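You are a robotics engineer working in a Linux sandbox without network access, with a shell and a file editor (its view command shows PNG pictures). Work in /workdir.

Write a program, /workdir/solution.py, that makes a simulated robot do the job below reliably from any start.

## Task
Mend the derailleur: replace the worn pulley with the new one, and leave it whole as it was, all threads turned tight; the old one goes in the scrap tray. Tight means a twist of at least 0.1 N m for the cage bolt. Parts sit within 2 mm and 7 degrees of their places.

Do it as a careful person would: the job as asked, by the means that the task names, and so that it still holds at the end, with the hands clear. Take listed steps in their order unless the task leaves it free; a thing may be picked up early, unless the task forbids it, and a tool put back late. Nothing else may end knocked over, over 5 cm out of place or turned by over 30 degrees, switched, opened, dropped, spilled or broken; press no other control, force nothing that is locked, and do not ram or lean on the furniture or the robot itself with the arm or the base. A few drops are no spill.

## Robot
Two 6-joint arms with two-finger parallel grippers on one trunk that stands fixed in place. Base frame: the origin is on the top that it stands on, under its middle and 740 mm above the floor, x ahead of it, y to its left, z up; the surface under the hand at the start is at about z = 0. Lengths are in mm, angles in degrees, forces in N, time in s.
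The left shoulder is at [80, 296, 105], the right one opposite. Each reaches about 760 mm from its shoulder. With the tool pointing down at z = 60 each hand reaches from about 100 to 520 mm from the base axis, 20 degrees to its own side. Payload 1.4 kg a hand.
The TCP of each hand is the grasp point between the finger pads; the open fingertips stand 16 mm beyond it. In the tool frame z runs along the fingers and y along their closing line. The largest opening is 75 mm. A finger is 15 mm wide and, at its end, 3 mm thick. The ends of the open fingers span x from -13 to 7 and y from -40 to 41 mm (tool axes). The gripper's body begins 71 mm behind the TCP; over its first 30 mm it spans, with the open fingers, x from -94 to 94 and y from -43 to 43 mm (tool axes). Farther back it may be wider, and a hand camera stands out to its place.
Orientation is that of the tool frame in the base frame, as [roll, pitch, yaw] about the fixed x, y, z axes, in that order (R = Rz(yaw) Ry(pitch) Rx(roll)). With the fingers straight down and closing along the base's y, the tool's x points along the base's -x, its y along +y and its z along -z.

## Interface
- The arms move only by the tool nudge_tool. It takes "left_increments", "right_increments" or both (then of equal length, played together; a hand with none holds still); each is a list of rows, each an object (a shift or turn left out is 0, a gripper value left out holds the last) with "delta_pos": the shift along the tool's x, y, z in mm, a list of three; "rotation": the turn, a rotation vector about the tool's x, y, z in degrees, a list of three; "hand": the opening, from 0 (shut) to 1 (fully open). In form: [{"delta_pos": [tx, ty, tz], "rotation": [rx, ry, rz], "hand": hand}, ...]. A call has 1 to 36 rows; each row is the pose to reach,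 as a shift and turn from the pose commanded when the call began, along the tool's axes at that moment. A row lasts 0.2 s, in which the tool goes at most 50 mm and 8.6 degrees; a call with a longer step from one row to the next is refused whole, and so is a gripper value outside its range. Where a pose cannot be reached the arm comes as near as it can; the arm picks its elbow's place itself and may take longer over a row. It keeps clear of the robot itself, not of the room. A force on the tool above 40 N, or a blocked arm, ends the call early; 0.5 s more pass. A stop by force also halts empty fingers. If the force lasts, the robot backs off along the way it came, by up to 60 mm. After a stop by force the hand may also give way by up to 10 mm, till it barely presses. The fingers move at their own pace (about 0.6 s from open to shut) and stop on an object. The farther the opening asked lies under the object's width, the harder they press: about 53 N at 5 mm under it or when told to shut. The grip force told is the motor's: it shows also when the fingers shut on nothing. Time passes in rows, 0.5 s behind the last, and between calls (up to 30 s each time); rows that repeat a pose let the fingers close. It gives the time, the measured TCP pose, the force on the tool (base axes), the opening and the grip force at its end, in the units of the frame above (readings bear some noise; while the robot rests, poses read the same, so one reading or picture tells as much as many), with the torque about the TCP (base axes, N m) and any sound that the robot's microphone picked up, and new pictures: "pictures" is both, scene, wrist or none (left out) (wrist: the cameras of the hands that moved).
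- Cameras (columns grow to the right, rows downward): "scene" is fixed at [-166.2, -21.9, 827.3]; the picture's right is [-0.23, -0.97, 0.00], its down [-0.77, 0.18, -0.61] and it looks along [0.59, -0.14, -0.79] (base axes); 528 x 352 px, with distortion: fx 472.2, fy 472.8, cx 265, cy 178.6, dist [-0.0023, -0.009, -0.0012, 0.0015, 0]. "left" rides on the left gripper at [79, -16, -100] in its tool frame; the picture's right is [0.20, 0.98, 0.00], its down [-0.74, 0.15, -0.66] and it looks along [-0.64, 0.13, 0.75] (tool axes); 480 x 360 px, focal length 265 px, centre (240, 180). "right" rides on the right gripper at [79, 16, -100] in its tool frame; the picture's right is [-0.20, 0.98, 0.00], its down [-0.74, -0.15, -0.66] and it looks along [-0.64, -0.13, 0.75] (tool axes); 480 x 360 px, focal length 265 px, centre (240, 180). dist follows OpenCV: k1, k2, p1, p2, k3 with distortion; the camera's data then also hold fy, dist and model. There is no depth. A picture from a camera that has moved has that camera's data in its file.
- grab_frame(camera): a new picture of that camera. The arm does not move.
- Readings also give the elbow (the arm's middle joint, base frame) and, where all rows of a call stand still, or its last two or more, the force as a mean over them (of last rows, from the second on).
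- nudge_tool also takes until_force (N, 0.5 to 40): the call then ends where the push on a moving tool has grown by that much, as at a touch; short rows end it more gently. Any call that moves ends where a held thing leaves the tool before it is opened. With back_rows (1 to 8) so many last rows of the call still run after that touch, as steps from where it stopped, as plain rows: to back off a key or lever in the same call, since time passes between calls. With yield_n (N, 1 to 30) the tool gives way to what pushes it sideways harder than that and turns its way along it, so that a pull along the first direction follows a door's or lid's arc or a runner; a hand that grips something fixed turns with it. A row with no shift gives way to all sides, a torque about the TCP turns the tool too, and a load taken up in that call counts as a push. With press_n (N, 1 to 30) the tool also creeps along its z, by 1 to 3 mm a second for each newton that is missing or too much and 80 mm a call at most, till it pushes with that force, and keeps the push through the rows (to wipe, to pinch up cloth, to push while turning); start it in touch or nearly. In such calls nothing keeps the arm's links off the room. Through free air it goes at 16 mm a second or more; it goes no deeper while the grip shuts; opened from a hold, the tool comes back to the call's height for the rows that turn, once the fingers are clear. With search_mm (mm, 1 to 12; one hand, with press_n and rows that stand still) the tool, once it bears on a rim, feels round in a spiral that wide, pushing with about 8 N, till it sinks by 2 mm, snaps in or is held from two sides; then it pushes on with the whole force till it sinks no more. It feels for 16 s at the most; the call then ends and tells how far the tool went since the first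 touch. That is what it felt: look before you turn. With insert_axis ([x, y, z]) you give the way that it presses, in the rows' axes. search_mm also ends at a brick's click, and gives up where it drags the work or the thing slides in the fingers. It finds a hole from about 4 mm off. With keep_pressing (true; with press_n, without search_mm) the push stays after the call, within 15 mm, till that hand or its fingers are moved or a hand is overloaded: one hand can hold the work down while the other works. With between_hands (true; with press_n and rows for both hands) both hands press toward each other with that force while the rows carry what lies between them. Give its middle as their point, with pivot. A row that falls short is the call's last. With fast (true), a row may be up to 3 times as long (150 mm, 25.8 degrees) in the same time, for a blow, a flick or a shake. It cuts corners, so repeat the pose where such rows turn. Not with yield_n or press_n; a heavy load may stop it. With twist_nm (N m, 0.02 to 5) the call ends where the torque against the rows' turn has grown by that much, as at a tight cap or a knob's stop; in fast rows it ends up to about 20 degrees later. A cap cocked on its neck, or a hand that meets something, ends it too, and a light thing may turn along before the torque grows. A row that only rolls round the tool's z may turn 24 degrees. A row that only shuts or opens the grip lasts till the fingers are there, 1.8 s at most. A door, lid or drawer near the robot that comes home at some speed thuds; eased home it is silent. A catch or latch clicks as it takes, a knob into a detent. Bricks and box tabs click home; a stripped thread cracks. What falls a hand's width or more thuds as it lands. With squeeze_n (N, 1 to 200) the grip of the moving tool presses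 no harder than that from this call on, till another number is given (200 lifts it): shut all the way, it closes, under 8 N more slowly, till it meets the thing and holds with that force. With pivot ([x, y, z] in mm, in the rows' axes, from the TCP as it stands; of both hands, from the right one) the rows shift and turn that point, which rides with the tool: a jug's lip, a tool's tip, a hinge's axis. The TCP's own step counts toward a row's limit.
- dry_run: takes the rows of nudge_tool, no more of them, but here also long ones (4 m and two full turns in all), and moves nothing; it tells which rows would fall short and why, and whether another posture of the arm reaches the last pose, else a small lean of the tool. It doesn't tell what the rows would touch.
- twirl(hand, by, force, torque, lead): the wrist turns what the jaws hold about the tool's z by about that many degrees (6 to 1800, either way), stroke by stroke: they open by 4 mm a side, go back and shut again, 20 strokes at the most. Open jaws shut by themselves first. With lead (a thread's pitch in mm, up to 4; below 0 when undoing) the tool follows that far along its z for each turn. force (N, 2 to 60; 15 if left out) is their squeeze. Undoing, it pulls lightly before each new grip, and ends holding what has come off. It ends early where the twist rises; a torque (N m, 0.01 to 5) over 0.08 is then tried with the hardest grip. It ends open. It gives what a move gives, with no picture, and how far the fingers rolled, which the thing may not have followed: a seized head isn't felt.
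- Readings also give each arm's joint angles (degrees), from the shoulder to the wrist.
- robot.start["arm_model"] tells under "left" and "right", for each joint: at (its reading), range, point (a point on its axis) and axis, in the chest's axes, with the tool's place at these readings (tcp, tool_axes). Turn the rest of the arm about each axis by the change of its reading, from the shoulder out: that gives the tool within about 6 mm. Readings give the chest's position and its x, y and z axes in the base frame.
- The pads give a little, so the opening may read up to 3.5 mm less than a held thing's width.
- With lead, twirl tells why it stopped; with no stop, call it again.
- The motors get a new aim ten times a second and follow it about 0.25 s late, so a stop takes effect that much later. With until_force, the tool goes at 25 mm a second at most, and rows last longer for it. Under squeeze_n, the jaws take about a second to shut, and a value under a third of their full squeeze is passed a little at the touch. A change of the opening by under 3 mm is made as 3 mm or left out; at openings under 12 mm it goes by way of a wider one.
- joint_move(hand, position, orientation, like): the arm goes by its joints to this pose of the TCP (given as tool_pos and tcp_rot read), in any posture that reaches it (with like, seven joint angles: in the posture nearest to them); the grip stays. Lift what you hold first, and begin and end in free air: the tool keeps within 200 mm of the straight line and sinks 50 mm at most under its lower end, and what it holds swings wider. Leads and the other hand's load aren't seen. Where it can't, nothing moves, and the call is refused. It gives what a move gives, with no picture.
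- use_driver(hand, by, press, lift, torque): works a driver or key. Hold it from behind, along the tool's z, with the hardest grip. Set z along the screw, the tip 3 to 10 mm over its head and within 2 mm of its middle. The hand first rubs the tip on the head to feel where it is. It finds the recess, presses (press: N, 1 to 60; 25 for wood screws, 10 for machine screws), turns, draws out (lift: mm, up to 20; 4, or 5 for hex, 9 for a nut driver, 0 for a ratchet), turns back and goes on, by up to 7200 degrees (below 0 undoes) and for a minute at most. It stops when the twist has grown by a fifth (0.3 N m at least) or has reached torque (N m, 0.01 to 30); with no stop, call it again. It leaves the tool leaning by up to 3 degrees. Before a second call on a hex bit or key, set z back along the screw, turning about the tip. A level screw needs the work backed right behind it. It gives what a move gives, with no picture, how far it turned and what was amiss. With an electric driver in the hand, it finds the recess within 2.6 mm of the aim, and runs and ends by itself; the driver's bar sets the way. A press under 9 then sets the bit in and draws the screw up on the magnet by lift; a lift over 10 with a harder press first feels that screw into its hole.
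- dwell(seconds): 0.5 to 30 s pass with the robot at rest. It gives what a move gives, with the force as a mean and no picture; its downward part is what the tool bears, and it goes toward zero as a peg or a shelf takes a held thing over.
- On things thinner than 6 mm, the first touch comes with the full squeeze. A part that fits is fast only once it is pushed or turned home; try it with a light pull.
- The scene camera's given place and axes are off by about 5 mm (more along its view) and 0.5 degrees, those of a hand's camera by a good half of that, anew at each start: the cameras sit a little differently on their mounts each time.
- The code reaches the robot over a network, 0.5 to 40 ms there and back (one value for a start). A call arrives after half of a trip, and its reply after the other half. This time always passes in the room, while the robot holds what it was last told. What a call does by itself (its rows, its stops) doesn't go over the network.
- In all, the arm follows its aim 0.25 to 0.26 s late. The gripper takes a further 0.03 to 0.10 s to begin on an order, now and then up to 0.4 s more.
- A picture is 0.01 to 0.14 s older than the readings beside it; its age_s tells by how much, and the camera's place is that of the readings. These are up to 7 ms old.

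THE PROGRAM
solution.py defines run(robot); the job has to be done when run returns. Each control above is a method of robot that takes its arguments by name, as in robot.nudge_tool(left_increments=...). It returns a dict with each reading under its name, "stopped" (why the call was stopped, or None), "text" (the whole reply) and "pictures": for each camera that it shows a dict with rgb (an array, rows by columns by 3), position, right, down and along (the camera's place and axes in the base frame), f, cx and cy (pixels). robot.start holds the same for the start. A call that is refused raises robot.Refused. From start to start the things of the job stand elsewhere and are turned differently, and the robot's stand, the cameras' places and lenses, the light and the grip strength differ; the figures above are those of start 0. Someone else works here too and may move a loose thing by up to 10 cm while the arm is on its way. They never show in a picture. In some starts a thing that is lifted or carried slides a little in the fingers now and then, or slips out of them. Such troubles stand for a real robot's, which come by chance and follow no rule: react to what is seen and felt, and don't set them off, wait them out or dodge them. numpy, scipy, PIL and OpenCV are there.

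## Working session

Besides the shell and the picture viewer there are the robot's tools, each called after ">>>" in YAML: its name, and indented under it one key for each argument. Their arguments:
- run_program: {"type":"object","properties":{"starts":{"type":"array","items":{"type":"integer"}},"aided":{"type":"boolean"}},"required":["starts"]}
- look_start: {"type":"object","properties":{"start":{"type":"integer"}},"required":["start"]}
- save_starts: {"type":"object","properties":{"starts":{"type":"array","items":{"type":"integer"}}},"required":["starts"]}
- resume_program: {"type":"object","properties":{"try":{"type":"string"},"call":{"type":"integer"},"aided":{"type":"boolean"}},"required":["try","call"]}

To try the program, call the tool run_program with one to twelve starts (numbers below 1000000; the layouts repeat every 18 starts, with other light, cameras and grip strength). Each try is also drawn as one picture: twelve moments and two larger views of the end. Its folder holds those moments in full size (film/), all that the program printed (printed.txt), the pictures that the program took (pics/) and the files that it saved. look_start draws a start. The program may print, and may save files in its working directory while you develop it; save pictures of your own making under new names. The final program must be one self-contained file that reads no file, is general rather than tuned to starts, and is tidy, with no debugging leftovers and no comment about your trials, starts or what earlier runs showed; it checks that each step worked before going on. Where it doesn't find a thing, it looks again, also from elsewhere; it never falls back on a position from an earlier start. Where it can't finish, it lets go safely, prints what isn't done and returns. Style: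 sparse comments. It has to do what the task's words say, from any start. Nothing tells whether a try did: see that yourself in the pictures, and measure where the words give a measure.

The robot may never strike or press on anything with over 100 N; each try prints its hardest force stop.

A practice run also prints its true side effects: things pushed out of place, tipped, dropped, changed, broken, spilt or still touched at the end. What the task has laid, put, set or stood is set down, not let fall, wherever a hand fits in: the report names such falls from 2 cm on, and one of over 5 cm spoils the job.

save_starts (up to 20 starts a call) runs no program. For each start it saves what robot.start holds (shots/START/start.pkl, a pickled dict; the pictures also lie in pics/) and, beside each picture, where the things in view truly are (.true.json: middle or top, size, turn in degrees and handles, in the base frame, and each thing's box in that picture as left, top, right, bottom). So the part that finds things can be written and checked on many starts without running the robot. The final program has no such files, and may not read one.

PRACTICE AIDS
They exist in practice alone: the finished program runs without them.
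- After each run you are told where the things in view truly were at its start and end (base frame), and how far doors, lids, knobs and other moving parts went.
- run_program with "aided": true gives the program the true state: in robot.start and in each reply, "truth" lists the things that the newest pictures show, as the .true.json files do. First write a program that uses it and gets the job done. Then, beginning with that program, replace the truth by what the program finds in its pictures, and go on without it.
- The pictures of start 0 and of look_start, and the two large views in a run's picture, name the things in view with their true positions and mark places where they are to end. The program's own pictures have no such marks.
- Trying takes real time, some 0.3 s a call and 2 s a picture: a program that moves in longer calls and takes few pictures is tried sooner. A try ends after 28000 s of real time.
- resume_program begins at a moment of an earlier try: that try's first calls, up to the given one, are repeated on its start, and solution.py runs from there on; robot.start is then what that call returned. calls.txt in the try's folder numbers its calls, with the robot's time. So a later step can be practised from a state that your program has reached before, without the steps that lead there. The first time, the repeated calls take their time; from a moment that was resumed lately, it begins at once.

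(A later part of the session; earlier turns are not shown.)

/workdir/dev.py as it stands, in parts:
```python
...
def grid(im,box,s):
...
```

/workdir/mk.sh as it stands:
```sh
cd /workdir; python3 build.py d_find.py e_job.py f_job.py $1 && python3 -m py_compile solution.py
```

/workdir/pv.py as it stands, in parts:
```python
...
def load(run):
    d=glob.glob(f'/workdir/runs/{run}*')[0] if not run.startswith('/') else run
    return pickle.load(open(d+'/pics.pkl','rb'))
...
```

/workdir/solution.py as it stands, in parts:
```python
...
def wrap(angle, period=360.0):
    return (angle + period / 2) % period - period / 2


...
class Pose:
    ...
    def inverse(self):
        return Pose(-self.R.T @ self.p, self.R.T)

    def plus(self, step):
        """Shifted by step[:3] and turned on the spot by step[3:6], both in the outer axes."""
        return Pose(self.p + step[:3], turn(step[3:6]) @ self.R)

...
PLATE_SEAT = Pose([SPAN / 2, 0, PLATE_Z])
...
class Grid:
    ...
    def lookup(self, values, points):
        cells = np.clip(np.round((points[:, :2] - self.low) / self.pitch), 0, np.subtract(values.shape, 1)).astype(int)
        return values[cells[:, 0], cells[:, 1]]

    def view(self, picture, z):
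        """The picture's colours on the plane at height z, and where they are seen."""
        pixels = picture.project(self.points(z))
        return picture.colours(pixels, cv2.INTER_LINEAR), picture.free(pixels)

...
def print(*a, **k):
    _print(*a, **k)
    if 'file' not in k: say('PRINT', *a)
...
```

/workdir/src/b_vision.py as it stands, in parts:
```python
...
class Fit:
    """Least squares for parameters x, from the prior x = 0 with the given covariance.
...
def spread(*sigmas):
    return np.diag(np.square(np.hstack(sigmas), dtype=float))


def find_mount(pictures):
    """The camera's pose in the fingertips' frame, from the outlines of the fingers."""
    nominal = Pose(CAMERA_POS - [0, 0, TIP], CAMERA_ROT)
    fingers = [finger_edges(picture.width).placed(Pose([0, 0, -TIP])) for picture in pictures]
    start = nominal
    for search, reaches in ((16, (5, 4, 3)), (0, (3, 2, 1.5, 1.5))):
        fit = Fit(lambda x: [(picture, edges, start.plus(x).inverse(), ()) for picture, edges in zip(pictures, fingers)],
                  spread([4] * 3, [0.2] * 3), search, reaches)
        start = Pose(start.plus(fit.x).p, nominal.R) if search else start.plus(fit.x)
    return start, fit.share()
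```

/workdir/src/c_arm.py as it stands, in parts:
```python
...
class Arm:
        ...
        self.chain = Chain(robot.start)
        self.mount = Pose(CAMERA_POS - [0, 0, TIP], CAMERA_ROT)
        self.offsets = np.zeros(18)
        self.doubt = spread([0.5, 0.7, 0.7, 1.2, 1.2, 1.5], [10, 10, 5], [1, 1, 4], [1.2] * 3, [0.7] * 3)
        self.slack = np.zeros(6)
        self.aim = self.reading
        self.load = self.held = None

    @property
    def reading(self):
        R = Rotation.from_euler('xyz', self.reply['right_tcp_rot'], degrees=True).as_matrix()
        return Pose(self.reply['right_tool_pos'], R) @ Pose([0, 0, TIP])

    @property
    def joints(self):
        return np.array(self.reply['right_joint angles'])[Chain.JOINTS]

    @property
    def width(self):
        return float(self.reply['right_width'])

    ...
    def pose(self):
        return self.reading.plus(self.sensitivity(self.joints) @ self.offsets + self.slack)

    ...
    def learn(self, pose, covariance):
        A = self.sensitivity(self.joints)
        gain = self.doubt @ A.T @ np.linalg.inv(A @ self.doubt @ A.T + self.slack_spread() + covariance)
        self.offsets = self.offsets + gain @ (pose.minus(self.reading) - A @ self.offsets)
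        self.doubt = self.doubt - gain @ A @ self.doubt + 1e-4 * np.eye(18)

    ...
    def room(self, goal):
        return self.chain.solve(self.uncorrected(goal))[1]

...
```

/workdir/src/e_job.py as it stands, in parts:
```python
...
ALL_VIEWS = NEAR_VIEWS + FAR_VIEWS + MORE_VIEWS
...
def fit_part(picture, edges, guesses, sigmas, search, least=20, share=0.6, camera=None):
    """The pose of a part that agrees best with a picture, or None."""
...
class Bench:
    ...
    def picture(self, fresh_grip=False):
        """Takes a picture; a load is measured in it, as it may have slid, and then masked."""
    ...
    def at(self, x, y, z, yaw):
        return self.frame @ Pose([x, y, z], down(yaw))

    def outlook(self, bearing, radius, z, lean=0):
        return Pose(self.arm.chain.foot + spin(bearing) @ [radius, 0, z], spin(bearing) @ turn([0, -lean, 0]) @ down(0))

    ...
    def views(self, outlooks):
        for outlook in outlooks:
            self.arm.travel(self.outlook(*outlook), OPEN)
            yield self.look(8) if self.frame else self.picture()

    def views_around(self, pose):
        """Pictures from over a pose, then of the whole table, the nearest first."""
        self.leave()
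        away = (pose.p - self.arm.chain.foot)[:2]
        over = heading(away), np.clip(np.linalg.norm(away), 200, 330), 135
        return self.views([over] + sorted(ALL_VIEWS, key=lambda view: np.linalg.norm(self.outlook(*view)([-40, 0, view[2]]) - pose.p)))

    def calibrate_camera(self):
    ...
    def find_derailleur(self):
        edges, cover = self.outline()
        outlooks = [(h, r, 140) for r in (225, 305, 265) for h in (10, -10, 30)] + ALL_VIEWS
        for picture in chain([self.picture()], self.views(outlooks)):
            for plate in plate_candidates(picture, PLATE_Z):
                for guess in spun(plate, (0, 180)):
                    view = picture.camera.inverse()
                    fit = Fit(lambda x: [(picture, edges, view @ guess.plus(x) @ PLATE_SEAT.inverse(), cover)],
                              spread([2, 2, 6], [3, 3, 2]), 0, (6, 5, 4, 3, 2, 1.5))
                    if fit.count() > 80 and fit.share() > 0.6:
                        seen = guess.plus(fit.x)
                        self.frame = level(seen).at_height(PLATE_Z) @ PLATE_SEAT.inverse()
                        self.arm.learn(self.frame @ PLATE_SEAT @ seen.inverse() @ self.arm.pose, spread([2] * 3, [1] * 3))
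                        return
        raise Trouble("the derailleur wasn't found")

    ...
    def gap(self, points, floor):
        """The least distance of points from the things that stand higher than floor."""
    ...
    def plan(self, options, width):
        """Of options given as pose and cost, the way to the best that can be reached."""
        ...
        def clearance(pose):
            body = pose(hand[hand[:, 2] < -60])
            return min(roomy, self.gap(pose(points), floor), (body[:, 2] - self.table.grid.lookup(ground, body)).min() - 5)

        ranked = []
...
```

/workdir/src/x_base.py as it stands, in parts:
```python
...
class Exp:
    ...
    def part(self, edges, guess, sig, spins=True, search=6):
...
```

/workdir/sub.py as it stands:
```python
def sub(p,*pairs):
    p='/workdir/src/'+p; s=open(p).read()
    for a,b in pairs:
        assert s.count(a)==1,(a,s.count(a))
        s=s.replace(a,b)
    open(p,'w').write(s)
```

```bash
cd /workdir && cat src/f_job.py
```

```text
# ---------------------------------------------------------------- the job

DISC_Z = 6.65
PITCH, THREAD, TIGHT = 0.8, 5.0, 0.1
TRIES = 7


def hub_grip(pulley, yaw, lean):
    """The fingers astride the hub with their lowest corner on the disc."""
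    side = np.sign(lean)
    corner = [-side * min(6.2, 4 / np.tan(np.radians(2 * abs(lean) + 0.1))), 0, DISC_Z]
    return pulley @ Pose(R=spin(yaw)) @ Pose(corner, turn([0, -lean, 0]) @ down(0)) @ Pose([-6.2 * side, 0, 0])


class Pulley:
    width, opening, radius, foot = 21.8, 36, 35, 0.0
    turns = 0, -TOOTH / 3, TOOTH / 3
    clear, poised, caught, engaged, wobble, stir = 17, 17, 8.7, 2.5, 5, 0

    def __init__(self, name, edges, colour, fill, tilt):
        self.name, self.edges, self.colour, self.fill, self.tilt, self.pose = name, edges, colour, fill, tilt, None

    def grips(self):
        return [(hub_grip(self.pose, yaw, lean), 5 * (lean != 0) + abs(lean) / 4)
                for yaw in range(0, 360, 10) for lean in (0, 8, 15, 20, 25, 30, 35, 39, 42, 45, -15, -30)]

    def find(self, picture, table, leaflet):
        tilts = [np.zeros(3)] + [spin(way) @ [self.tilt, 0, 0] for way in range(0, 360, 60)]
        guesses = [spot @ Pose(R=turn(tilt) @ spin(k * TOOTH / 4)) @ Pose([0, 0, -DISC_Z])
                   for z in (12, PULLEY_Z + 8) for spot in table.spots([picture], self.colour, leaflet, z, self.fill)
                   if np.linalg.norm(spot.p - picture.camera.p) < 350 for tilt in tilts for k in range(4)]
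        return fit_part(picture, self.edges, guesses, ([6, 6, 8], [0.4 * self.tilt] * 2, 5), 8, 27, 0.72)

    def in_hand(self, picture, held, mount):
        play = np.array([1, 0.5, 1, 1.5, 2, 3])
        slid = [Pose(R=turn([0, angle, 0])) @ pose for angle in (0, -12, 12) for pose in spun(held, self.turns)]
        return (fit_part(picture, self.edges, [held], play, 2, 15, 0.7, mount)
                or fit_part(picture, self.edges, slid, 3 * play, 10, 15, 0.55, mount))


class Plate:
    name, edges, pose, seat = 'cage plate', PLATE, None, None
    width, opening, radius, foot = 4.0, 14, 52, 3.0
    clear, poised, caught, engaged, wobble, stir = 11, 5.5, 0.7, 4, 0, 2.2

    def grips(self):
        return [(self.pose @ Pose(R=down(yaw)), yaw / 6) for yaw in (0, 180)]

    def find(self, picture, table, leaflet):
        guesses = [self.pose] + [max(spun(guess, (0, 180)), key=lambda pose: pose.R[:, 0] @ self.pose.R[:, 0])
                                 for z in (8, PLATE_Z) for guess in plate_candidates(picture, z)]
        return fit_part(picture, PLATE, guesses, ([4, 4, 6], [4, 4, 3]), 10, 30)

    def in_hand(self, picture, held, mount):
        return fit_part(picture, PLATE, [held], [1, 0.4, 0.5, 0.7, 0.8, 0.5], 2, 12, 0.45, mount)


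class Job(Bench):
    def __init__(self, robot):
        super().__init__(robot)
        self.new = Pulley('new pulley', NEW, Table.red, 0.15, 25)
        self.worn = Pulley('worn pulley', WORN, Table.dark, 0.4, 12)
        self.plate = Plate()
        self.heights = {0: 0.0, SPAN: 0.0}

    def steps(self):
        return [('finding the parts', self.find_parts),
                ('undoing the first cage bolt', lambda: self.undo(0)),
                ('undoing the second cage bolt', lambda: self.undo(SPAN)),
                ('taking the cage plate off', self.remove_plate),
                ('scrapping the worn pulley', self.scrap_worn),
                ('fitting the new pulley', self.fit_new),
                ('putting the cage plate back', self.return_plate),
                ('running the second cage bolt in', lambda: self.run_in(SPAN)),
                ('running the first cage bolt in', lambda: self.run_in(0)),
                ('tightening the first cage bolt', lambda: self.tighten(0)),
                ('tightening the second cage bolt', lambda: self.tighten(SPAN))]

    def attempt(self, step):
        """Runs a step till it works; each step takes things up as it finds them."""
        for k in range(TRIES):
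            try:
                if k:
                    self.get_clear()
                step()
                return True
            except (Trouble, self.arm.robot.Refused) as trouble:
                print(f'Setback: {trouble}.')
        return False

    def get_clear(self):
        if not self.arm.load:
            self.arm.fingers(max(self.arm.width, 21))
        self.leave()

    def withdraw(self):
        if self.arm.load:
            self.lay_aside()
        self.leave()
        self.arm.travel(self.outlook(-10, 230, 150), 40)

    def find_parts(self):
        self.calibrate_camera()
        self.find_derailleur()
        self.calibrate_arm()
        pictures = self.survey()
        more = self.views(MORE_VIEWS)
        while not (spots := self.table.spots(pictures, Table.red, self.leaflet, 12)):
            pictures = [next(more, None)]
            if pictures == [None]:
                raise Trouble("the new pulley wasn't found")
        self.new.pose = spots[0].raised(-DISC_Z)

    # ------------------------------------------------------------ picking up and laying down

    def sight(self, part, picture):
        pose = part.find(picture, self.table, self.leaflet)
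        if pose:
            part.pose = level(pose) if pose.tilt < 5 else pose
        return bool(pose)

    def search(self, part):
        pictures = []
        for picture in self.views_around(part.pose):
            if self.sight(part, picture):
                return
            pictures.append(picture)
        spots = self.table.spots(pictures, Table.red, self.leaflet, 12) if part is self.new else []
        if not spots:
            raise Trouble(f"the {part.name} wasn't found")
        part.pose = spots[0].raised(-DISC_Z)

    def approach(self, part):
        """Measures from close by how a part lies, and gives the way to the best grip on it."""
        for _ in range(2):
            way = self.plan(part.grips(), part.opening)
            if way:
                self.go_to_perch(way, 60)
                if self.sight(part, self.picture()) and (way := self.plan(part.grips(), part.opening)):
                    return way
            self.search(part)
        raise Trouble(f"the hand can't get at the {part.name}")

    def take(self, part):
        """Closes in on a part, following it in pictures, and lifts it."""
        arm, way = self.arm, self.approach(part)
        grip = part.pose.inverse() @ way[-1]
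        self.go_to_perch(way, 60)
        for back, sigma in ((45, 4), (12, 2), (5, 1)):
            goal = part.pose @ grip
            if arm.room(goal) < -4:
                raise Trouble(f'the {part.name} lies farther out than it seemed')
            stage = self.backed(goal, back) if back > 20 else goal.shifted(part.pose.R[:, 2] * back)
            arm.move(stage, 60 if back > 20 else part.opening, pace=15)
            arm.settle(stage, 0.8 if back > 20 else 0.5, 3)
            seen = fit_part(self.picture(), part.edges, [part.pose], ([sigma] * 3, [sigma, sigma, 3]), 3 * sigma, 18, 0.45)
            if seen is None:
                raise Trouble(f"the {part.name} isn't where it was")
            part.pose = seen
        self.grip_and_lift(part, part.pose @ grip)
        self.leave()

    def grip_and_lift(self, part, goal):
        """The tips feel for the part's face before they shut."""
        arm, normal = self.arm, part.pose.R[:, 2]
        arm.settle(goal.shifted(3 * normal), 0.6, 3)
        arm.move(goal.shifted(-4 * normal), pace=2, touching=True)
        arm.shift(2.5 * normal, touching=True)
        arm.fingers(0, squeeze_n=40)
        if abs(arm.width - part.width) > 0.9 + 0.08 * part.width:
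            arm.fingers(part.opening)
            raise Trouble(f"the {part.name} wasn't gripped well")
        arm.load, arm.held = part, goal.inverse() @ part.pose
        arm.shift(22 * normal, pace=2, touching=True)
        self.picture(fresh_grip=True)

    def release(self):
        self.arm.fingers(self.arm.unload().opening)

    def way_down(self, spot):
        arm = self.arm
        places = spun(Pose(spot.raised(arm.load.foot).p, level(arm.pose @ arm.held).R), range(0, 360, 15))
        way = self.plan([(place @ arm.held.inverse(), abs(wrap(15 * k)) / 90) for k, place in enumerate(places)], arm.load.opening)
        if way is None:
            raise Trouble(f'there is no room to lay the {arm.load.name} down')
        return way

    def set_down(self, way):
        arm, goal = self.arm, way[-1]
        self.go_to_perch(way)
        arm.move(way[2], pace=12)
        arm.move(goal.raised(10), pace=8)
        arm.move(goal.raised(-5), pace=2, touching=True)
        self.release()
        arm.shift(UP * 16, pace=4)

    def lay_aside(self, spot=None):
        part = self.arm.load
        self.set_down(self.way_down(spot or self.free_spot(self.frame(POST.p), part.radius)))
        part.pose = level(part.pose)

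    def put_on(self, seat):
        """Lowers the load onto its seat. Where it is caught on a rim, it is wiggled; it is let go once it has engaged."""
        arm, part = self.arm, self.arm.load

        def over(height):
            return (seat() @ arm.held.inverse()).raised(height)

        arm.travel(over(0).at_height(HIGH))
        self.look(8)
        for height in (part.clear + 2, part.clear):
            self.servo(over(height))
        arm.settle(over(part.clear), 0.4)
        arm.settle(over(part.poised), 0.4, pace=1.5)
        if part.stir:
            # Circling herds the bolts that hang in the plate into their bores.
            for way in range(0, 420, 60):
                arm.move(over(part.poised).shifted(spin(way) @ [part.stir, 0, 0]), touching=True)
            arm.settle(over(part.poised - 1), 0.4)
        for reach in (3, 4, 2.5, 5):
            arm.move(over(part.caught - 3), pace=1.5, touching=True)
            height = arm.pose.p[2] - over(0).p[2]
            if height < part.caught:
                break
            arm.wiggle(over(height), reach, part.wobble)
        arm.move(over(-3), pace=1.5, touching=True)
        if arm.pose.p[2] - over(0).p[2] > part.engaged:
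            arm.move(over(part.clear + 6), pace=2, touching=True)
            raise Trouble(f"the {part.name} didn't go home")
        self.release()
        arm.shift(UP * 22, pace=5)

    # ------------------------------------------------------------ the pulleys

    def scrap_worn(self):
        arm, worn = self.arm, self.worn
        if not worn.pose:
            self.pull_worn()
        elif not arm.load:
            self.search(worn)
            if self.in_tray(worn.pose):
                return
            self.take(worn)
        way = self.way_to_tray()
        self.set_down(way)
        arm.move(way[2], 60)
        seen = fit_part(self.picture(), WORN, spun(worn.pose, worn.turns), ([3] * 3, [3, 3, 6]), 8, share=0.5)
        if not (seen and self.in_tray(seen)):
            raise Trouble('the worn pulley is not seen in the tray')

    def pull_worn(self):
        pose = self.frame @ POST @ Pose(R=spin(180))
        goal = hub_grip(pose, self.outward() - 200, 0)
        self.leave()
        self.arm.travel(goal.at_height(HIGH), self.worn.opening)
        self.look(8)
        for height in (14, 5):
            self.servo(goal.raised(height))
        self.worn.pose, self.on_post = pose, None
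        self.grip_and_lift(self.worn, goal)

    def in_tray(self, pose):
        return self.tray and (abs(self.tray.inverse()(pose.p)) < [62, 42, 14]).all()

    def way_to_tray(self):
        more = self.views_around(self.tray or self.frame)
        for _ in range(len(ALL_VIEWS)):
            if self.tray is None:
                self.leave()
                self.tray = self.table.tray([next(more)])
                continue
            way = self.way_down(self.tray.raised(4))
            self.go_to_perch(way)
            before, self.tray = self.tray, self.table.tray([self.picture()])
            if self.tray and np.linalg.norm(self.tray.p - before.p) < 12:
                return way
        raise Trouble("the scrap tray wasn't found")

    def fit_new(self):
        """A pulley that can't be gripped square where it lies is first laid down nearby."""
        arm, new, post = self.arm, self.new, self.frame(POST.p)
        self.on_post = None
        if not arm.load:
            self.take(new)
        if arm.held.tilt > 7:
            self.lay_aside()
            self.take(new)
        if arm.held.tilt > 7:
            raise Trouble('the new pulley sits askew in the fingers')
        arm.travel(self.at(SPAN, 0, HIGH, self.outward()))
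        self.put_on(lambda: Pose(post, level(arm.pose @ arm.held).R))
        self.on_post = NEW[:0]
        arm.fingers(60)
        seen = fit_part(self.look(), NEW, [Pose(post, level(new.pose).R)], ([2] * 3, [3, 3, 6]), 4)
        if seen is None or np.linalg.norm(seen.p - post) > 2.5:
            raise Trouble('the new pulley is not seen home on its post')
        self.on_post = NEW[NEW.name == 'new'].placed(Pose(POST.p, level(self.frame.inverse() @ seen).R))

    # ------------------------------------------------------------ the plate

    def near_seat(self):
        return bool(np.linalg.norm((self.plate.pose.p - self.frame(PLATE_SEAT.p)) / [6, 6, 25]) < 1)

    def remove_plate(self):
        arm, plate, seat = self.arm, self.plate, self.frame @ PLATE_SEAT
        if plate.pose and not arm.load:
            self.search(plate)
            self.plate_on = self.near_seat()
            for x in (0, SPAN) * int(self.plate_on):
                self.undo(x)
        spot = self.free_spot(seat.p, plate.radius)
        if self.plate_on:
            self.lift_plate()
        elif not arm.load:
            self.take(plate)
        self.lay_aside(spot)
        self.bare &= np.linalg.norm(self.table.grid.xy - plate.pose.p[:2], axis=2) > plate.radius

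    def lift_plate(self):
        arm, plate = self.arm, self.plate
        plate.seat = max(spun(self.frame @ PLATE_SEAT, (0, 180)), key=lambda pose: arm.room(pose @ Pose(R=down(0))))
        goal = plate.seat @ Pose(R=down(0))
        self.leave()
        arm.travel(goal.at_height(HIGH), plate.opening)
        self.look(8)
        self.servo(goal.raised(13))
        plate.pose, self.plate_on = plate.seat, False
        self.grip_and_lift(plate, goal)
        if arm.pose.p[2] < goal.p[2] + 6:
            arm.move(goal, pace=2, touching=True)
            self.release()
            raise Trouble('the cage plate is still held by a bolt')

    def plate_seat(self):
        if self.slid:
            raise Trouble('the cage plate has slid in the fingers')
        return max(spun(self.plate.seat, (0, 180)), key=lambda pose: self.arm.room(pose @ self.arm.held.inverse()) > 3)

    def return_plate(self):
        arm, plate = self.arm, self.plate
        if arm.load:
            self.lay_aside()
        elif self.near_seat() and not self.plate_on:
            self.search(plate)
            self.plate_on = self.near_seat()
        if self.plate_on:
            self.lift_plate()
        else:
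            self.take(plate)
        self.put_on(self.plate_seat)
        self.plate_on = True
        for x in (0, SPAN):
            if not self.find_bolt(x, self.wrist_range(x)[1]):
                raise Trouble("a cage bolt doesn't stand in its bore")
            arm.move(arm.pose.at_height(PLATE_Z - 7), pace=2, touching=True)
            if not -2.2 < arm.pose.p[2] - PLATE_Z < 1.6:
                raise Trouble("an end of the cage plate isn't felt on its seat")

    # ------------------------------------------------------------ the bolts

    def wrist(self):
        out = self.outward()
        return out + wrap(heading(-self.frame.R.T @ self.arm.pose.R[:, 0]) - out)

    def wrist_range(self, x):
        out = self.outward()
        return [next(yaw for yaw in np.arange(out + 130 * way, out, -4 * way) if self.arm.room(self.at(x, 0, 80, yaw)) > 8)
                for way in (-1, 1)]

    def gauge(self, picture, x, expected):
        """Brings up to date how far a bolt's flange stands over the plate, and tells whether it is seen upright."""
        view, found = picture.camera.inverse() @ self.frame, []
        for guess in (0, 2, 4, 6, 8):
            fit = Fit(lambda d: [(picture, FLANGE, view @ Pose(d + [x, 0, PLATE_Z + guess]), ())],
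                      spread(0.1, 0.1, 2), 0, (2, 1.5, 1.5))
            found.append((fit.count(), guess + fit.x[2]))
        count, height = max(found)
        expected = np.clip(expected, 0, THREAD)
        self.heights[x] = (expected + height) / 2 if count >= 14 else expected
        return count >= 14

    def come_to_bolt(self, x, yaw):
        self.leave()
        self.arm.travel(self.at(x, 0, HIGH, yaw), 21)
        self.look(8)
        return self.gauge(self.servo(self.at(x, 0, 88, yaw)), x, self.heights[x])

    def find_bolt(self, x, yaw):
        """Ends over a bolt at yaw; where it isn't seen upright, it is first looked at from another side."""
        if self.come_to_bolt(x, yaw):
            return True
        return self.come_to_bolt(x, self.outward()) | self.come_to_bolt(x, yaw)

    def grip_flange(self, x, yaw):
        """The hand then bears down a little, lest it lift a loose bolt out."""
        arm = self.arm
        goal = self.at(x, 0, PLATE_Z + max(1.3, self.heights[x] - 0.5), yaw)
        arm.move(goal)
        arm.settle(goal, 1.0, 3)
        arm.fingers(0, squeeze_n=30)
        arm.go(arm.as_read(goal).raised(-3), touching=True)

    def grip_head(self, x, yaw):
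        """Grips the hexagon just over the flange and across its flats, both found by feel."""
        arm, flange = self.arm, PLATE_Z + max(0, self.heights[x])
        height, turns, inward = 2.4, 0, np.sign(self.outward() - yaw)
        for _ in range(8):
            goal = self.at(x, 0, flange + height, yaw + 20 * inward * turns)
            arm.move(goal, 16)
            arm.settle(goal, 0.6, 4)
            arm.fingers(0, squeeze_n=15)
            width = arm.width
            arm.fingers(16)
            if width > 9:
                height = min(4.5, height + 0.6)
            elif width < 4:
                height -= 0.6
            elif width > 7.1 and turns < 3:
                turns += 1
            else:
                arm.fingers(0, squeeze_n=200)
                if 4 < arm.width < 9:
                    arm.go(arm.as_read(goal).raised(-2), touching=True)
                    return
                arm.fingers(16)
        raise Trouble("a cage bolt's head wasn't gripped")

    def screw_to(self, yaw, **options):
        angle = yaw - self.wrist()
        self.arm.roll(angle, PITCH * angle / 360, touching=True, **options)

    def turn_back(self, x, yaw):
        """Lets go of a bolt, rolls back to yaw and looks at it."""
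        arm, now = self.arm, self.wrist()
        arm.fingers(21)
        arm.move(self.at(x, 0, PLATE_Z + self.heights[x] + 8, now))
        arm.roll(yaw - now)
        return self.gauge(self.look(), x, self.heights[x] + PITCH * (now - yaw) / 360) or self.find_bolt(x, yaw)

    def undo(self, x):
        """Turns a bolt out till it stands loose in its bore."""
        low, high = self.wrist_range(x)
        left = THREAD + 0.5 - self.heights[x]
        upright = self.find_bolt(x, low)
        for stroke in range(24):
            if left < 0.1 or not upright and left < 1.2:
                return
            if not upright:
                raise Trouble("a cage bolt isn't seen")
            if self.heights[x] < 0.5 or stroke == 0 and left > THREAD - 0.5:
                self.grip_head(x, low)
                self.screw_to(high, pace=8)
            else:
                self.grip_flange(x, low)
                self.screw_to(min(high, low + 360 * left / PITCH))
            left -= PITCH * (self.wrist() - low) / 360
            upright = self.turn_back(x, low)
            if self.heights[x] < THREAD - 1:
                left = max(left, THREAD + 0.5 - self.heights[x])
        raise Trouble("a cage bolt won't come undone")

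    def run_in(self, x):
        """Turns a bolt down by its flange till it is about a turn short of its seat."""
        low, high = self.wrist_range(x)
        if not self.find_bolt(x, high):
            self.undo(SPAN - x)
            self.return_plate()
            self.find_bolt(x, high)
        for _ in range(18):
            if self.heights[x] < 1.4:
                return
            self.grip_flange(x, high)
            self.screw_to(low)
            if not self.turn_back(x, high):
                raise Trouble("a cage bolt isn't seen upright")
        raise Trouble("a cage bolt won't run down")

    def twist(self, count):
        """Turns clockwise in small steps and yields the torque against that, as a running mean."""
        readings = []
        for _ in range(count):
            self.arm.roll(-2, pace=1, touching=True)
            readings.append(self.arm.reply['right_wrist_torque'][2])
            if len(readings) >= 4:
                yield np.mean(readings[-4:])

    def peak_twist(self, idle):
        """Turns on till the bolt holds well, the fingers begin to ride over its corners, or it proves to run free."""
        peak = 0
        for k, torque in enumerate(self.twist(30)):
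            peak = max(peak, torque - idle)
            if peak > TIGHT + 0.07 or peak > TIGHT and torque - idle < peak - 0.03 or k > 3 and peak < TIGHT / 2:
                break
        return peak

    def tighten(self, x):
        """Turns a bolt home by its head, till the wrist feels that it is tight."""
        low, high = self.wrist_range(x)
        self.run_in(x)
        idle = np.mean(list(self.twist(8)))
        for _ in range(10):
            self.grip_head(x, high)
            self.screw_to(low + 62, pace=8, twist_nm=0.07)
            peak = self.peak_twist(idle)
            self.turn_back(x, high)
            if peak > TIGHT + 0.02 and self.heights[x] < 0.8:
                print(f'A cage bolt holds a twist of {peak:.2f} N m.')
                return
        if peak < TIGHT / 2 or self.heights[x] > 0.8:
            raise Trouble("a cage bolt won't go home")
        print(f'Not certain: a cage bolt was only felt to hold {peak:.2f} N m.')


def run(robot):
    job = Job(robot)
    steps = job.steps()
    while steps and job.attempt(steps[0][1]):
        steps.pop(0)
    if steps:
        print('Not done: ' + ', '.join(name for name, _ in steps) + '.')
        job.attempt(job.get_clear)
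    job.attempt(job.withdraw)
```

```bash
cd /workdir && cat src/z_dev.py build.py tr.sh; ls; ls -d runs/* 2>/dev/null | tail -5
```

```text
# ---- development wrapper
import pickle, sys, types, io, traceback, time as _time
np.set_printoptions(suppress=True, precision=2, linewidth=200)
CONFIG = {}
exec(open('/workdir/config.py').read(), CONFIG)
_mod = sys.modules['sol'] = types.ModuleType('sol')
for _c in (Pose, Edges, Grid, Table, Chain, Arm, Job, Bench, Picture, Pulley, Plate):
    _c.__module__ = 'sol'; setattr(_mod, _c.__name__, _c)
Table.red.__module__ = Table.dark.__module__ = 'sol'
LOG = open('trace.txt', 'w'); PICS = []; STATE = dict(calls=0, job=None, truth=None)
def say(*a): print(*a, file=LOG, flush=True)
def where():
    j = STATE['job']; p = j.arm.pose if j.frame is None else j.frame.inverse() @ j.arm.pose
    yaw = heading(-p.R[:, 0]); return np.r_[p.p, turn_vector(p.R @ down(yaw).T)[:2], yaw].round(1)
class Spy:
    def __init__(self, robot): self.robot = robot; self.start = robot.start; self.Refused = robot.Refused
    def nudge_tool(self, **k):
        STATE['calls'] += 1; return self.robot.nudge_tool(**k)
    def dwell(self, **k):
        STATE['calls'] += 1; return self.robot.dwell(**k)
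    def grab_frame(self, **k):
        STATE['calls'] += 1; r = self.robot.grab_frame(**k); STATE['truth'] = r.get('truth'); return r
def callers(): return '<'.join(f.name for f in traceback.extract_stack()[-3:-10:-1] if not f.name.startswith(('_', '<', 'run', 'attempt', 'go', 'exec')) or f.name == 'run_in')
_play = Arm.play
def _play2(self, aims, widths=None, touching=False, **o):
    try: _play(self, aims, widths, touching, **o)
    finally: _tell(self, aims)
def _tell(self, aims):
    r = self.reply
    extra = [l for l in r['text'].split('\n') if l.strip() and not l.strip().startswith(("left_", "right_", "chest", "time_s", "right joints", "stopped", "left joints", "stops so far"))]
    say(STATE['calls'], f"{r['time_s']:.0f}s", callers(), len(aims), where(), 'F', r['right_contact_force'], 'Mz', r['right_wrist_torque'][2], 'w', r['right_width'], 'g', r['right_finger_force'], r['stopped'] or '', extra or '')
Arm.play = _play2
_picture = Arm.picture
def _picture2(self):
    p = _picture(self); PICS.append(dict(call=STATE['calls'], pic=p, who=callers(), truth=STATE['truth'])); j = STATE['job']
    say(STATE['calls'], 'picture', len(PICS) - 1, callers())
    for t in STATE['truth'] or []:
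        if 'centre' in t and any(n in t['name'] for n in ('pulley', 'bolt', 'plate')):
            key = (t['name'], tuple(t['centre']), t['yaw'], t['tilt'])
            if key not in STATE.setdefault('told', set()):
                STATE['told'].add(key); g = STATE.get('guide')
                if t['name'] == 'guide pulley' and g is None: STATE['guide'] = g = Pose([*t['centre'][:2], 0], spin(-45))
                say('      truth', t['name'], g.inverse()(t['centre']).round(1) if g else t['centre'], t['yaw'], t['tilt'])
    return p
Arm.picture = _picture2
_init = Fit.__init__
def _init2(self, *a, **k): _init(self, *a, **k); STATE.setdefault('fits', []).append(self)
Fit.__init__ = _init2
def watch(owner, name, tell):
    f = owner[name] if isinstance(owner, dict) else getattr(owner, name)
    def _g(*a, **k):
        STATE['fits'] = []; r = f(*a, **k); fits = STATE['fits']; best = max(fits, key=lambda f: f.count()) if fits else None
        say('     ', name, *(('n', best.count(), round(best.share(), 2)) if best else ()), *tell(r, best, *a)); return r
    owner.__setitem__(name, _g) if isinstance(owner, dict) else setattr(owner, name, _g)
def told(p):
    if p is None: return ('None',)
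    d = STATE['job'].frame.inverse() @ p; return d.p.round(1), 'axis', np.degrees(np.arcsin(d.R[:2, 2])).round(1), 'yaw', round(heading(d.R[:, 0]), 1)
watch(Bench, 'look', lambda r, f, *a: ('corr', f.x.round(1), 'at', where()))
watch(Job, 'gauge', lambda r, f, j, p, x, e: ('expected', round(e, 2), 'now', round(j.heights[x], 2)))
watch(globals(), 'fit_part', lambda r, f, *a: (a[1].name[0], *(told(r) if len(a) < 8 or r is None else ('in hand', r.p.round(1), 'axis', np.degrees(np.arcsin(r.R[:2, 2])).round(1), round(heading(r.R[:, 0]), 1)))))
watch(Bench, 'plan', lambda r, f, *a: told(r and r[-1] @ Pose(R=down(0))))
watch(Bench, 'free_spot', lambda r, f, *a: told(r))
watch(Table, 'tray', lambda r, f, *a: told(r))
watch(Table, 'leaflet', lambda r, f, *a: told(r))
watch(Table, 'spots', lambda r, f, *a: [told(p)[0] for p in r])
_print = print
def print(*a, **k):
    _print(*a, **k)
    if 'file' not in k: say('PRINT', *a)
def run(robot):
    spy = Spy(robot); first = 0
    if CONFIG.get('states') and robot.start['time_s'] > 0.5:
        options = [pickle.load(open('/workdir/runs/' + s, 'rb')) for s in CONFIG['states']]
        first, STATE['calls'], STATE['guide'], job = min(options, key=lambda o: abs(o[3].arm.reply['time_s'] - robot.start['time_s']) + np.abs(np.subtract(o[3].arm.reply['right_tool_pos'], robot.start['right_tool_pos'])).sum()); job.arm.robot = spy
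    else: job = Job(spy)
    STATE['job'] = job; steps = job.steps(); t0 = _time.time()
    try:
        for k, (name, step) in enumerate(steps):
            if k < first or k in CONFIG.get('skip', ()): continue
            if k > CONFIG.get('last', 99): break
            job.arm.robot = None; keep = job.arm.reply; job.arm.reply = {a: b for a, b in keep.items() if a not in ('pictures', 'truth')}
            pickle.dump((k, STATE['calls'], STATE.get('guide'), job), open(f'step{k}.pkl', 'wb')); job.arm.robot = spy
            say('=====', k, name, 'after call', STATE['calls'], round(_time.time() - t0))
            if not job.attempt(lambda: CONFIG.get('instead', {}).get(k, lambda job, g: step())(job, globals())): raise Trouble('gave up')
        print('ran through')
    except Exception as e:
        print('FAILED in', name, 'call', STATE['calls'], repr(e)[:200]); say(traceback.format_exc())
    try: job.attempt(job.withdraw)
    finally:
        say('=====', 'end', STATE['calls'], round(_time.time() - t0))
        pickle.dump(dict(frame=job.frame and (job.frame.p, job.frame.R), mount=(job.arm.mount.p, job.arm.mount.R), pics=[dict(call=e['call'], who=e['who'], truth=e['truth'], rgb=e['pic'].rgb, cam=(e['pic'].camera.p, e['pic'].camera.R), width=e['pic'].width) for e in PICS]), open('pics.pkl', 'wb'))
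import sys
parts=['a_geom.py','b_vision.py','c_arm.py']+sys.argv[1:]
open('/workdir/solution.py','w').write(''.join(open('/workdir/src/'+p).read() for p in parts).rstrip()+'\n')
# usage: tr.sh run step [until] [filter]
for T in runs/$1*/trace.txt; do echo "## $T"; sed -n "/===== $2 /,/===== ${3:-end} /p" $T | grep -vE "settle|truth (cage|guide|worn)| picture |travel<|leave<|look n|withdraw|^ *(File|~|\^|CONFIG)" | grep -E "${4:-.}" | sed 's/go<move<//; s/<take_new//; s/<pick / /; s/Mz [-0-9.]* //; s/  */ /g; s/\[ /[/g' | cut -c1-170; done
__pycache__
build.py
config.py
dev.py
edges.py
mk.sh
mont.py
off.py
old
pics
pv.py
runs
shots
solution.py
src
start0
sub.py
sv.py
t1.py
t2.py
t3.py
t4.py
t5.py
tmp
tr.sh
runs/044_start57
runs/044_start63
runs/044_start64
runs/044_start69
runs/045_start69
```

```bash
cd /workdir && sh mk.sh && python3 - <<'E'
import ast,re,collections
src=open('solution.py').read()
t=ast.parse(src)
names=set()
for n in ast.walk(t):
    if isinstance(n,(ast.FunctionDef,ast.ClassDef)): names.add(n.name)
    if isinstance(n,ast.Name) and isinstance(n.ctx,ast.Store): names.add(n.id)
    if isinstance(n,ast.Attribute) and isinstance(n.ctx,ast.Store): names.add(n.attr)
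for n in sorted(names):
    c=len(re.findall(r'\b'+re.escape(n)+r'\b',src))
    if c<2: print('unused',n)
print(len(src.split('\n')), max(map(len,src.split('\n'))))
for i,l in enumerate(src.split('\n')):
    if len(l)>120: print(i+1,len(l),l[:100])
E
python3 -m pyflakes solution.py 2>&1 | head; grep -nE "open\(|pickle|truth|np\.load|imread|imwrite" solution.py
```

```text
unused __add__
unused __call__
unused __getitem__
unused __matmul__
unused force
1515 135
384 121         fit = Fit(lambda x: [(picture, edges, start.plus(x).inverse(), ()) for picture, edges in zip
849 135         return self.views([over] + sorted(ALL_VIEWS, key=lambda view: np.linalg.norm(self.outlook(*v
875 122                         self.arm.learn(self.frame @ PLATE_SEAT @ seen.inverse() @ self.arm.pose, spr
934 123             return min(roomy, self.gap(pose(points), floor), (body[:, 2] - self.table.grid.lookup(gr
1148 123             seen = fit_part(self.picture(), part.edges, [part.pose], ([sigma] * 3, [sigma, sigma, 3]
1175 131         way = self.plan([(place @ arm.held.inverse(), abs(wrap(15 * k)) / 90) for k, place in enumer
1195 122         """Lowers the load onto its seat. Where it is caught on a rim, it is wiggled; it is let go o
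1359 123         return [next(yaw for yaw in np.arange(out + 130 * way, out, -4 * way) if self.arm.room(self.
python3.13: No module named pyflakes
```

```bash
cd /workdir && cp -r src old/src_before_tidy && python3 - <<'E'
from sub import sub
sub('c_arm.py',('''    @property
    def force(self):
        return np.array(self.reply['right_contact_force'])

''',''))
sub('b_vision.py',('''        fit = Fit(lambda x: [(picture, edges, start.plus(x).inverse(), ()) for picture, edges in zip(pictures, fingers)],
''','''        fit = Fit(lambda x: [(*pair, start.plus(x).inverse(), ()) for pair in zip(pictures, fingers)],
'''))
sub('e_job.py',('''        return self.views([over] + sorted(ALL_VIEWS, key=lambda view: np.linalg.norm(self.outlook(*view)([-40, 0, view[2]]) - pose.p)))
''','''        rest = sorted(ALL_VIEWS, key=lambda view: np.linalg.norm(self.outlook(*view)([-40, 0, view[2]]) - pose.p))
        return self.views([over] + rest)
'''),('''                        self.arm.learn(self.frame @ PLATE_SEAT @ seen.inverse() @ self.arm.pose, spread([2] * 3, [1] * 3))
''','''                        hand = self.frame @ PLATE_SEAT @ seen.inverse() @ self.arm.pose
                        self.arm.learn(hand, spread([2] * 3, [1] * 3))
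'''),('''            return min(roomy, self.gap(pose(points), floor), (body[:, 2] - self.table.grid.lookup(ground, body)).min() - 5)
''','''            over_table = (body[:, 2] - self.table.grid.lookup(ground, body)).min() - 5
            return min(roomy, self.gap(pose(points), floor), over_table)
'''))
sub('f_job.py',('''            seen = fit_part(self.picture(), part.edges, [part.pose], ([sigma] * 3, [sigma, sigma, 3]), 3 * sigma, 18, 0.45)
''','''            seen = fit_part(self.picture(), part.edges, [part.pose], ([sigma] * 5, 3), 3 * sigma, 18, 0.45)
'''),('''        way = self.plan([(place @ arm.held.inverse(), abs(wrap(15 * k)) / 90) for k, place in enumerate(places)], arm.load.opening)
''','''        options = [(place @ arm.held.inverse(), abs(wrap(15 * k)) / 90) for k, place in enumerate(places)]
        way = self.plan(options, arm.load.opening)
'''),('''"""Lowers the load onto its seat. Where it is caught on a rim, it is wiggled; it is let go once it has engaged."""''',
'''"""Lowers the load onto its seat, wiggling it off any rim, and lets go once it has engaged."""'''),
('''        return [next(yaw for yaw in np.arange(out + 130 * way, out, -4 * way) if self.arm.room(self.at(x, 0, 80, yaw)) > 8)
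                for way in (-1, 1)]
''','''        sides = [np.arange(out + 130 * way, out, -4 * way) for way in (-1, 1)]
        return [next(yaw for yaw in side if self.arm.room(self.at(x, 0, 80, yaw)) > 8) for side in sides]
'''))
E
sh mk.sh && awk 'length>120' solution.py; cp solution.py old/final_046.py
```

```text
(no output)
```

>>> run_program:
  starts: [76,83,84,87,74,75]

```text
start 76: the program ran to its end; ended at 972 s after 774 calls; force stops 0; side effects: none; picture: runs/046_start76/film.png
truly, at the start (base frame, mm): guide pulley middle [341.0, -203.0, 67.0], turned -45.0 degrees; new pulley middle [604.0, -416.0, 17.0], turned -34.0 degrees; cage plate middle [366.0, -228.0, 80.0], turned -45.0 degrees; cage bolt middle [341.0, -202.0, 75.0], turned -45.0 degrees; cage bolt middle [392.0, -253.0, 75.0], turned -45.0 degrees; worn pulley middle [392.0, -254.0, 67.0], turned -45.0 degrees; scrap tray top [225.0, -30.0, 4.0], turned -45.0 degrees; derailleur parts board middle [550.0, -446.0, 26.0], turned -81.0 degrees; hex driver middle [600.0, -509.0, 84.0], turned -81.0 degrees; scrap tray middle [225.0, -30.0, 13.0], turned -45.0 degrees; derailleur leaflet middle [602.0, 13.0, 133.0], turned -39.0 degrees
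truly, at the end (base frame, mm): guide pulley middle [341.0, -203.0, 67.0], turned -45.0 degrees; new pulley middle [392.0, -253.0, 67.0], turned -8.0 degrees; cage plate middle [366.0, -228.0, 80.0], turned -46.0 degrees; cage bolt middle [341.0, -202.0, 75.0], turned -150.0 degrees; cage bolt middle [392.0, -253.0, 75.0], turned -143.0 degrees; worn pulley middle [222.0, -27.0, 9.0], turned 15.0 degrees; scrap tray top [225.0, -30.0, 4.0], turned -45.0 degrees; derailleur parts board middle [550.0, -446.0, 26.0], turned -81.0 degrees; scrap tray middle [225.0, -30.0, 13.0], turned -45.0 degrees; hex driver middle [600.0, -509.0, 84.0], turned -81.0 degrees; derailleur leaflet middle [602.0, 13.0, 133.0], turned -39.0 degrees
A cage bolt holds a twist of 0.18 N m.
A cage bolt holds a twist of 0.17 N m.

start 83: the program ran to its end; ended at 1063 s after 841 calls; force stops 0; side effects: none; picture: runs/046_start83/film.png
truly, at the start (base frame, mm): guide pulley middle [377.0, -238.0, 67.0], turned -45.0 degrees; new pulley middle [647.0, -302.0, 5.0], turned -53.0 degrees; cage plate middle [402.0, -263.0, 80.0], turned -45.0 degrees; cage bolt middle [376.0, -238.0, 75.0], turned -45.0 degrees; cage bolt middle [427.0, -288.0, 75.0], turned -45.0 degrees; worn pulley middle [427.0, -289.0, 67.0], turned -45.0 degrees; scrap tray top [260.0, -65.0, 4.0], turned -45.0 degrees; derailleur parts board middle [592.0, -471.0, 26.0], turned -21.0 degrees; scrap tray middle [260.0, -65.0, 13.0], turned -45.0 degrees; derailleur leaflet middle [564.0, 9.0, 133.0], turned -51.0 degrees
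truly, at the end (base frame, mm): guide pulley middle [377.0, -238.0, 67.0], turned -45.0 degrees; new pulley middle [428.0, -288.0, 67.0], turned -19.0 degrees; cage plate middle [401.0, -263.0, 80.0], turned -45.0 degrees; cage bolt middle [376.0, -238.0, 75.0], turned -146.0 degrees; cage bolt middle [427.0, -288.0, 75.0], turned -137.0 degrees; worn pulley middle [264.0, -68.0, 9.0], turned 16.0 degrees; scrap tray top [260.0, -65.0, 4.0], turned -45.0 degrees; scrap tray middle [260.0, -65.0, 13.0], turned -45.0 degrees; derailleur parts board middle [592.0, -471.0, 26.0], turned -21.0 degrees; derailleur leaflet middle [564.0, 9.0, 133.0], turned -51.0 degrees; hex driver middle [672.0, -459.0, 84.0], turned -21.0 degrees
A cage bolt holds a twist of 0.17 N m.
A cage bolt holds a twist of 0.20 N m.

start 84: the program ran to its end; ended at 1093 s after 886 calls; force stops 0; side effects: none; picture: runs/046_start84/film.png
truly, at the start (base frame, mm): guide pulley middle [341.0, -203.0, 67.0], turned -45.0 degrees; new pulley middle [647.0, -268.0, 5.0], turned -127.0 degrees; cage plate middle [366.0, -228.0, 80.0], turned -45.0 degrees; cage bolt middle [341.0, -202.0, 75.0], turned -45.0 degrees; cage bolt middle [392.0, -253.0, 75.0], turned -45.0 degrees; worn pulley middle [392.0, -254.0, 67.0], turned -45.0 degrees; scrap tray top [225.0, -30.0, 4.0], turned -45.0 degrees; derailleur parts board middle [556.0, -418.0, 26.0], turned -65.0 degrees; hex driver middle [621.0, -465.0, 84.0], turned -65.0 degrees; scrap tray middle [225.0, -30.0, 13.0], turned -45.0 degrees; derailleur leaflet middle [567.0, 35.0, 133.0], turned -44.0 degrees
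truly, at the end (base frame, mm): guide pulley middle [341.0, -203.0, 67.0], turned -45.0 degrees; new pulley middle [392.0, -253.0, 67.0], turned -81.0 degrees; cage plate middle [367.0, -228.0, 80.0], turned -46.0 degrees; cage bolt middle [341.0, -202.0, 75.0], turned 11.0 degrees; cage bolt middle [392.0, -253.0, 75.0], turned -122.0 degrees; worn pulley middle [225.0, -27.0, 9.0], turned 14.0 degrees; scrap tray top [225.0, -30.0, 4.0], turned -45.0 degrees; derailleur parts board middle [556.0, -418.0, 26.0], turned -65.0 degrees; scrap tray middle [225.0, -30.0, 13.0], turned -45.0 degrees; hex driver middle [621.0, -465.0, 84.0], turned -65.0 degrees; derailleur leaflet middle [567.0, 35.0, 133.0], turned -44.0 degrees
A cage bolt holds a twist of 0.17 N m.
A cage bolt holds a twist of 0.17 N m.

start 87: the program ran to its end; ended at 1121 s after 916 calls; force stops 0; side effects: none; picture: runs/046_start87/film.png
truly, at the start (base frame, mm): guide pulley middle [377.0, -238.0, 67.0], turned -45.0 degrees; new pulley middle [618.0, -342.0, 17.0], turned 154.0 degrees; cage plate middle [402.0, -263.0, 80.0], turned -45.0 degrees; cage bolt middle [376.0, -238.0, 75.0], turned -45.0 degrees; cage bolt middle [427.0, -288.0, 75.0], turned -45.0 degrees; worn pulley middle [427.0, -289.0, 67.0], turned -45.0 degrees; scrap tray top [260.0, -65.0, 4.0], turned -45.0 degrees; derailleur parts board middle [629.0, -331.0, 26.0], turned -41.0 degrees; scrap tray middle [260.0, -65.0, 13.0], turned -45.0 degrees; hex driver middle [709.0, -347.0, 84.0], turned -41.0 degrees; derailleur leaflet middle [600.0, 29.0, 133.0], turned -52.0 degrees
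truly, at the end (base frame, mm): guide pulley middle [377.0, -238.0, 67.0], turned -44.0 degrees; new pulley middle [426.0, -289.0, 67.0], turned -161.0 degrees; cage plate middle [401.0, -263.0, 80.0], turned -46.0 degrees; cage bolt middle [376.0, -238.0, 75.0], turned -114.0 degrees; cage bolt middle [427.0, -288.0, 75.0], turned -116.0 degrees; worn pulley middle [267.0, -65.0, 9.0], turned 14.0 degrees; scrap tray top [260.0, -65.0, 4.0], turned -45.0 degrees; scrap tray middle [260.0, -65.0, 13.0], turned -45.0 degrees; derailleur parts board middle [629.0, -331.0, 26.0], turned -41.0 degrees; derailleur leaflet middle [600.0, 29.0, 133.0], turned -52.0 degrees; hex driver middle [709.0, -347.0, 84.0], turned -41.0 degrees
A cage bolt holds a twist of 0.16 N m.
A cage bolt holds a twist of 0.16 N m.

start 74: the program ran to its end; ended at 1063 s after 843 calls; force stops 0; side effects: none; picture: runs/046_start74/film.png
truly, at the start (base frame, mm): guide pulley middle [270.0, -273.0, 67.0], turned -45.0 degrees; new pulley middle [421.0, -321.0, 13.0], turned 100.0 degrees; cage plate middle [296.0, -298.0, 80.0], turned -45.0 degrees; cage bolt middle [270.0, -273.0, 75.0], turned -45.0 degrees; cage bolt middle [321.0, -324.0, 75.0], turned -45.0 degrees; worn pulley middle [321.0, -324.0, 67.0], turned -45.0 degrees; scrap tray top [154.0, -100.0, 4.0], turned -45.0 degrees; derailleur parts board middle [523.0, -426.0, 26.0], turned -15.0 degrees; hex driver middle [601.0, -406.0, 84.0], turned -15.0 degrees; derailleur leaflet middle [568.0, -86.0, 133.0], turned -48.0 degrees; scrap tray middle [154.0, -100.0, 13.0], turned -45.0 degrees
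truly, at the end (base frame, mm): guide pulley middle [271.0, -273.0, 67.0], turned -45.0 degrees; new pulley middle [321.0, -323.0, 67.0], turned 48.0 degrees; cage plate middle [296.0, -299.0, 80.0], turned -46.0 degrees; cage bolt middle [270.0, -273.0, 75.0], turned -103.0 degrees; cage bolt middle [321.0, -324.0, 75.0], turned -100.0 degrees; worn pulley middle [158.0, -91.0, 9.0], turned 38.0 degrees; scrap tray top [154.0, -100.0, 4.0], turned -45.0 degrees; derailleur parts board middle [523.0, -426.0, 26.0], turned -15.0 degrees; scrap tray middle [154.0, -100.0, 13.0], turned -45.0 degrees; hex driver middle [601.0, -406.0, 84.0], turned -15.0 degrees; derailleur leaflet middle [568.0, -86.0, 133.0], turned -48.0 degrees
A cage bolt holds a twist of 0.14 N m.
A cage bolt holds a twist of 0.16 N m.

start 75: the program ran to its end; ended at 1089 s after 860 calls; force stops 0; side effects: none; picture: runs/046_start75/film.png
truly, at the start (base frame, mm): guide pulley middle [341.0, -273.0, 67.0], turned -45.0 degrees; new pulley middle [492.0, -462.0, 16.0], turned -62.0 degrees; cage plate middle [366.0, -298.0, 80.0], turned -45.0 degrees; cage bolt middle [341.0, -273.0, 75.0], turned -45.0 degrees; cage bolt middle [392.0, -324.0, 75.0], turned -45.0 degrees; worn pulley middle [392.0, -324.0, 67.0], turned -45.0 degrees; scrap tray top [225.0, -100.0, 4.0], turned -45.0 degrees; derailleur parts board middle [618.0, -437.0, 26.0], turned -30.0 degrees; scrap tray middle [225.0, -100.0, 13.0], turned -45.0 degrees; hex driver middle [698.0, -438.0, 84.0], turned -30.0 degrees; derailleur leaflet middle [566.0, -1.0, 133.0], turned -52.0 degrees
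truly, at the end (base frame, mm): guide pulley middle [341.0, -273.0, 67.0], turned -46.0 degrees; new pulley middle [392.0, -325.0, 67.0], turned -102.0 degrees; cage plate middle [366.0, -298.0, 80.0], turned -46.0 degrees; cage bolt middle [341.0, -273.0, 75.0], turned -125.0 degrees; worn pulley middle [230.0, -100.0, 9.0], turned 17.0 degrees; scrap tray top [225.0, -100.0, 4.0], turned -45.0 degrees; scrap tray middle [225.0, -100.0, 13.0], turned -45.0 degrees; derailleur leaflet middle [566.0, -1.0, 133.0], turned -52.0 degrees; derailleur parts board middle [618.0, -437.0, 26.0], turned -30.0 degrees; hex driver middle [698.0, -438.0, 84.0], turned -30.0 degrees
A cage bolt holds a twist of 0.17 N m.
A cage bolt holds a twist of 0.17 N m.
```

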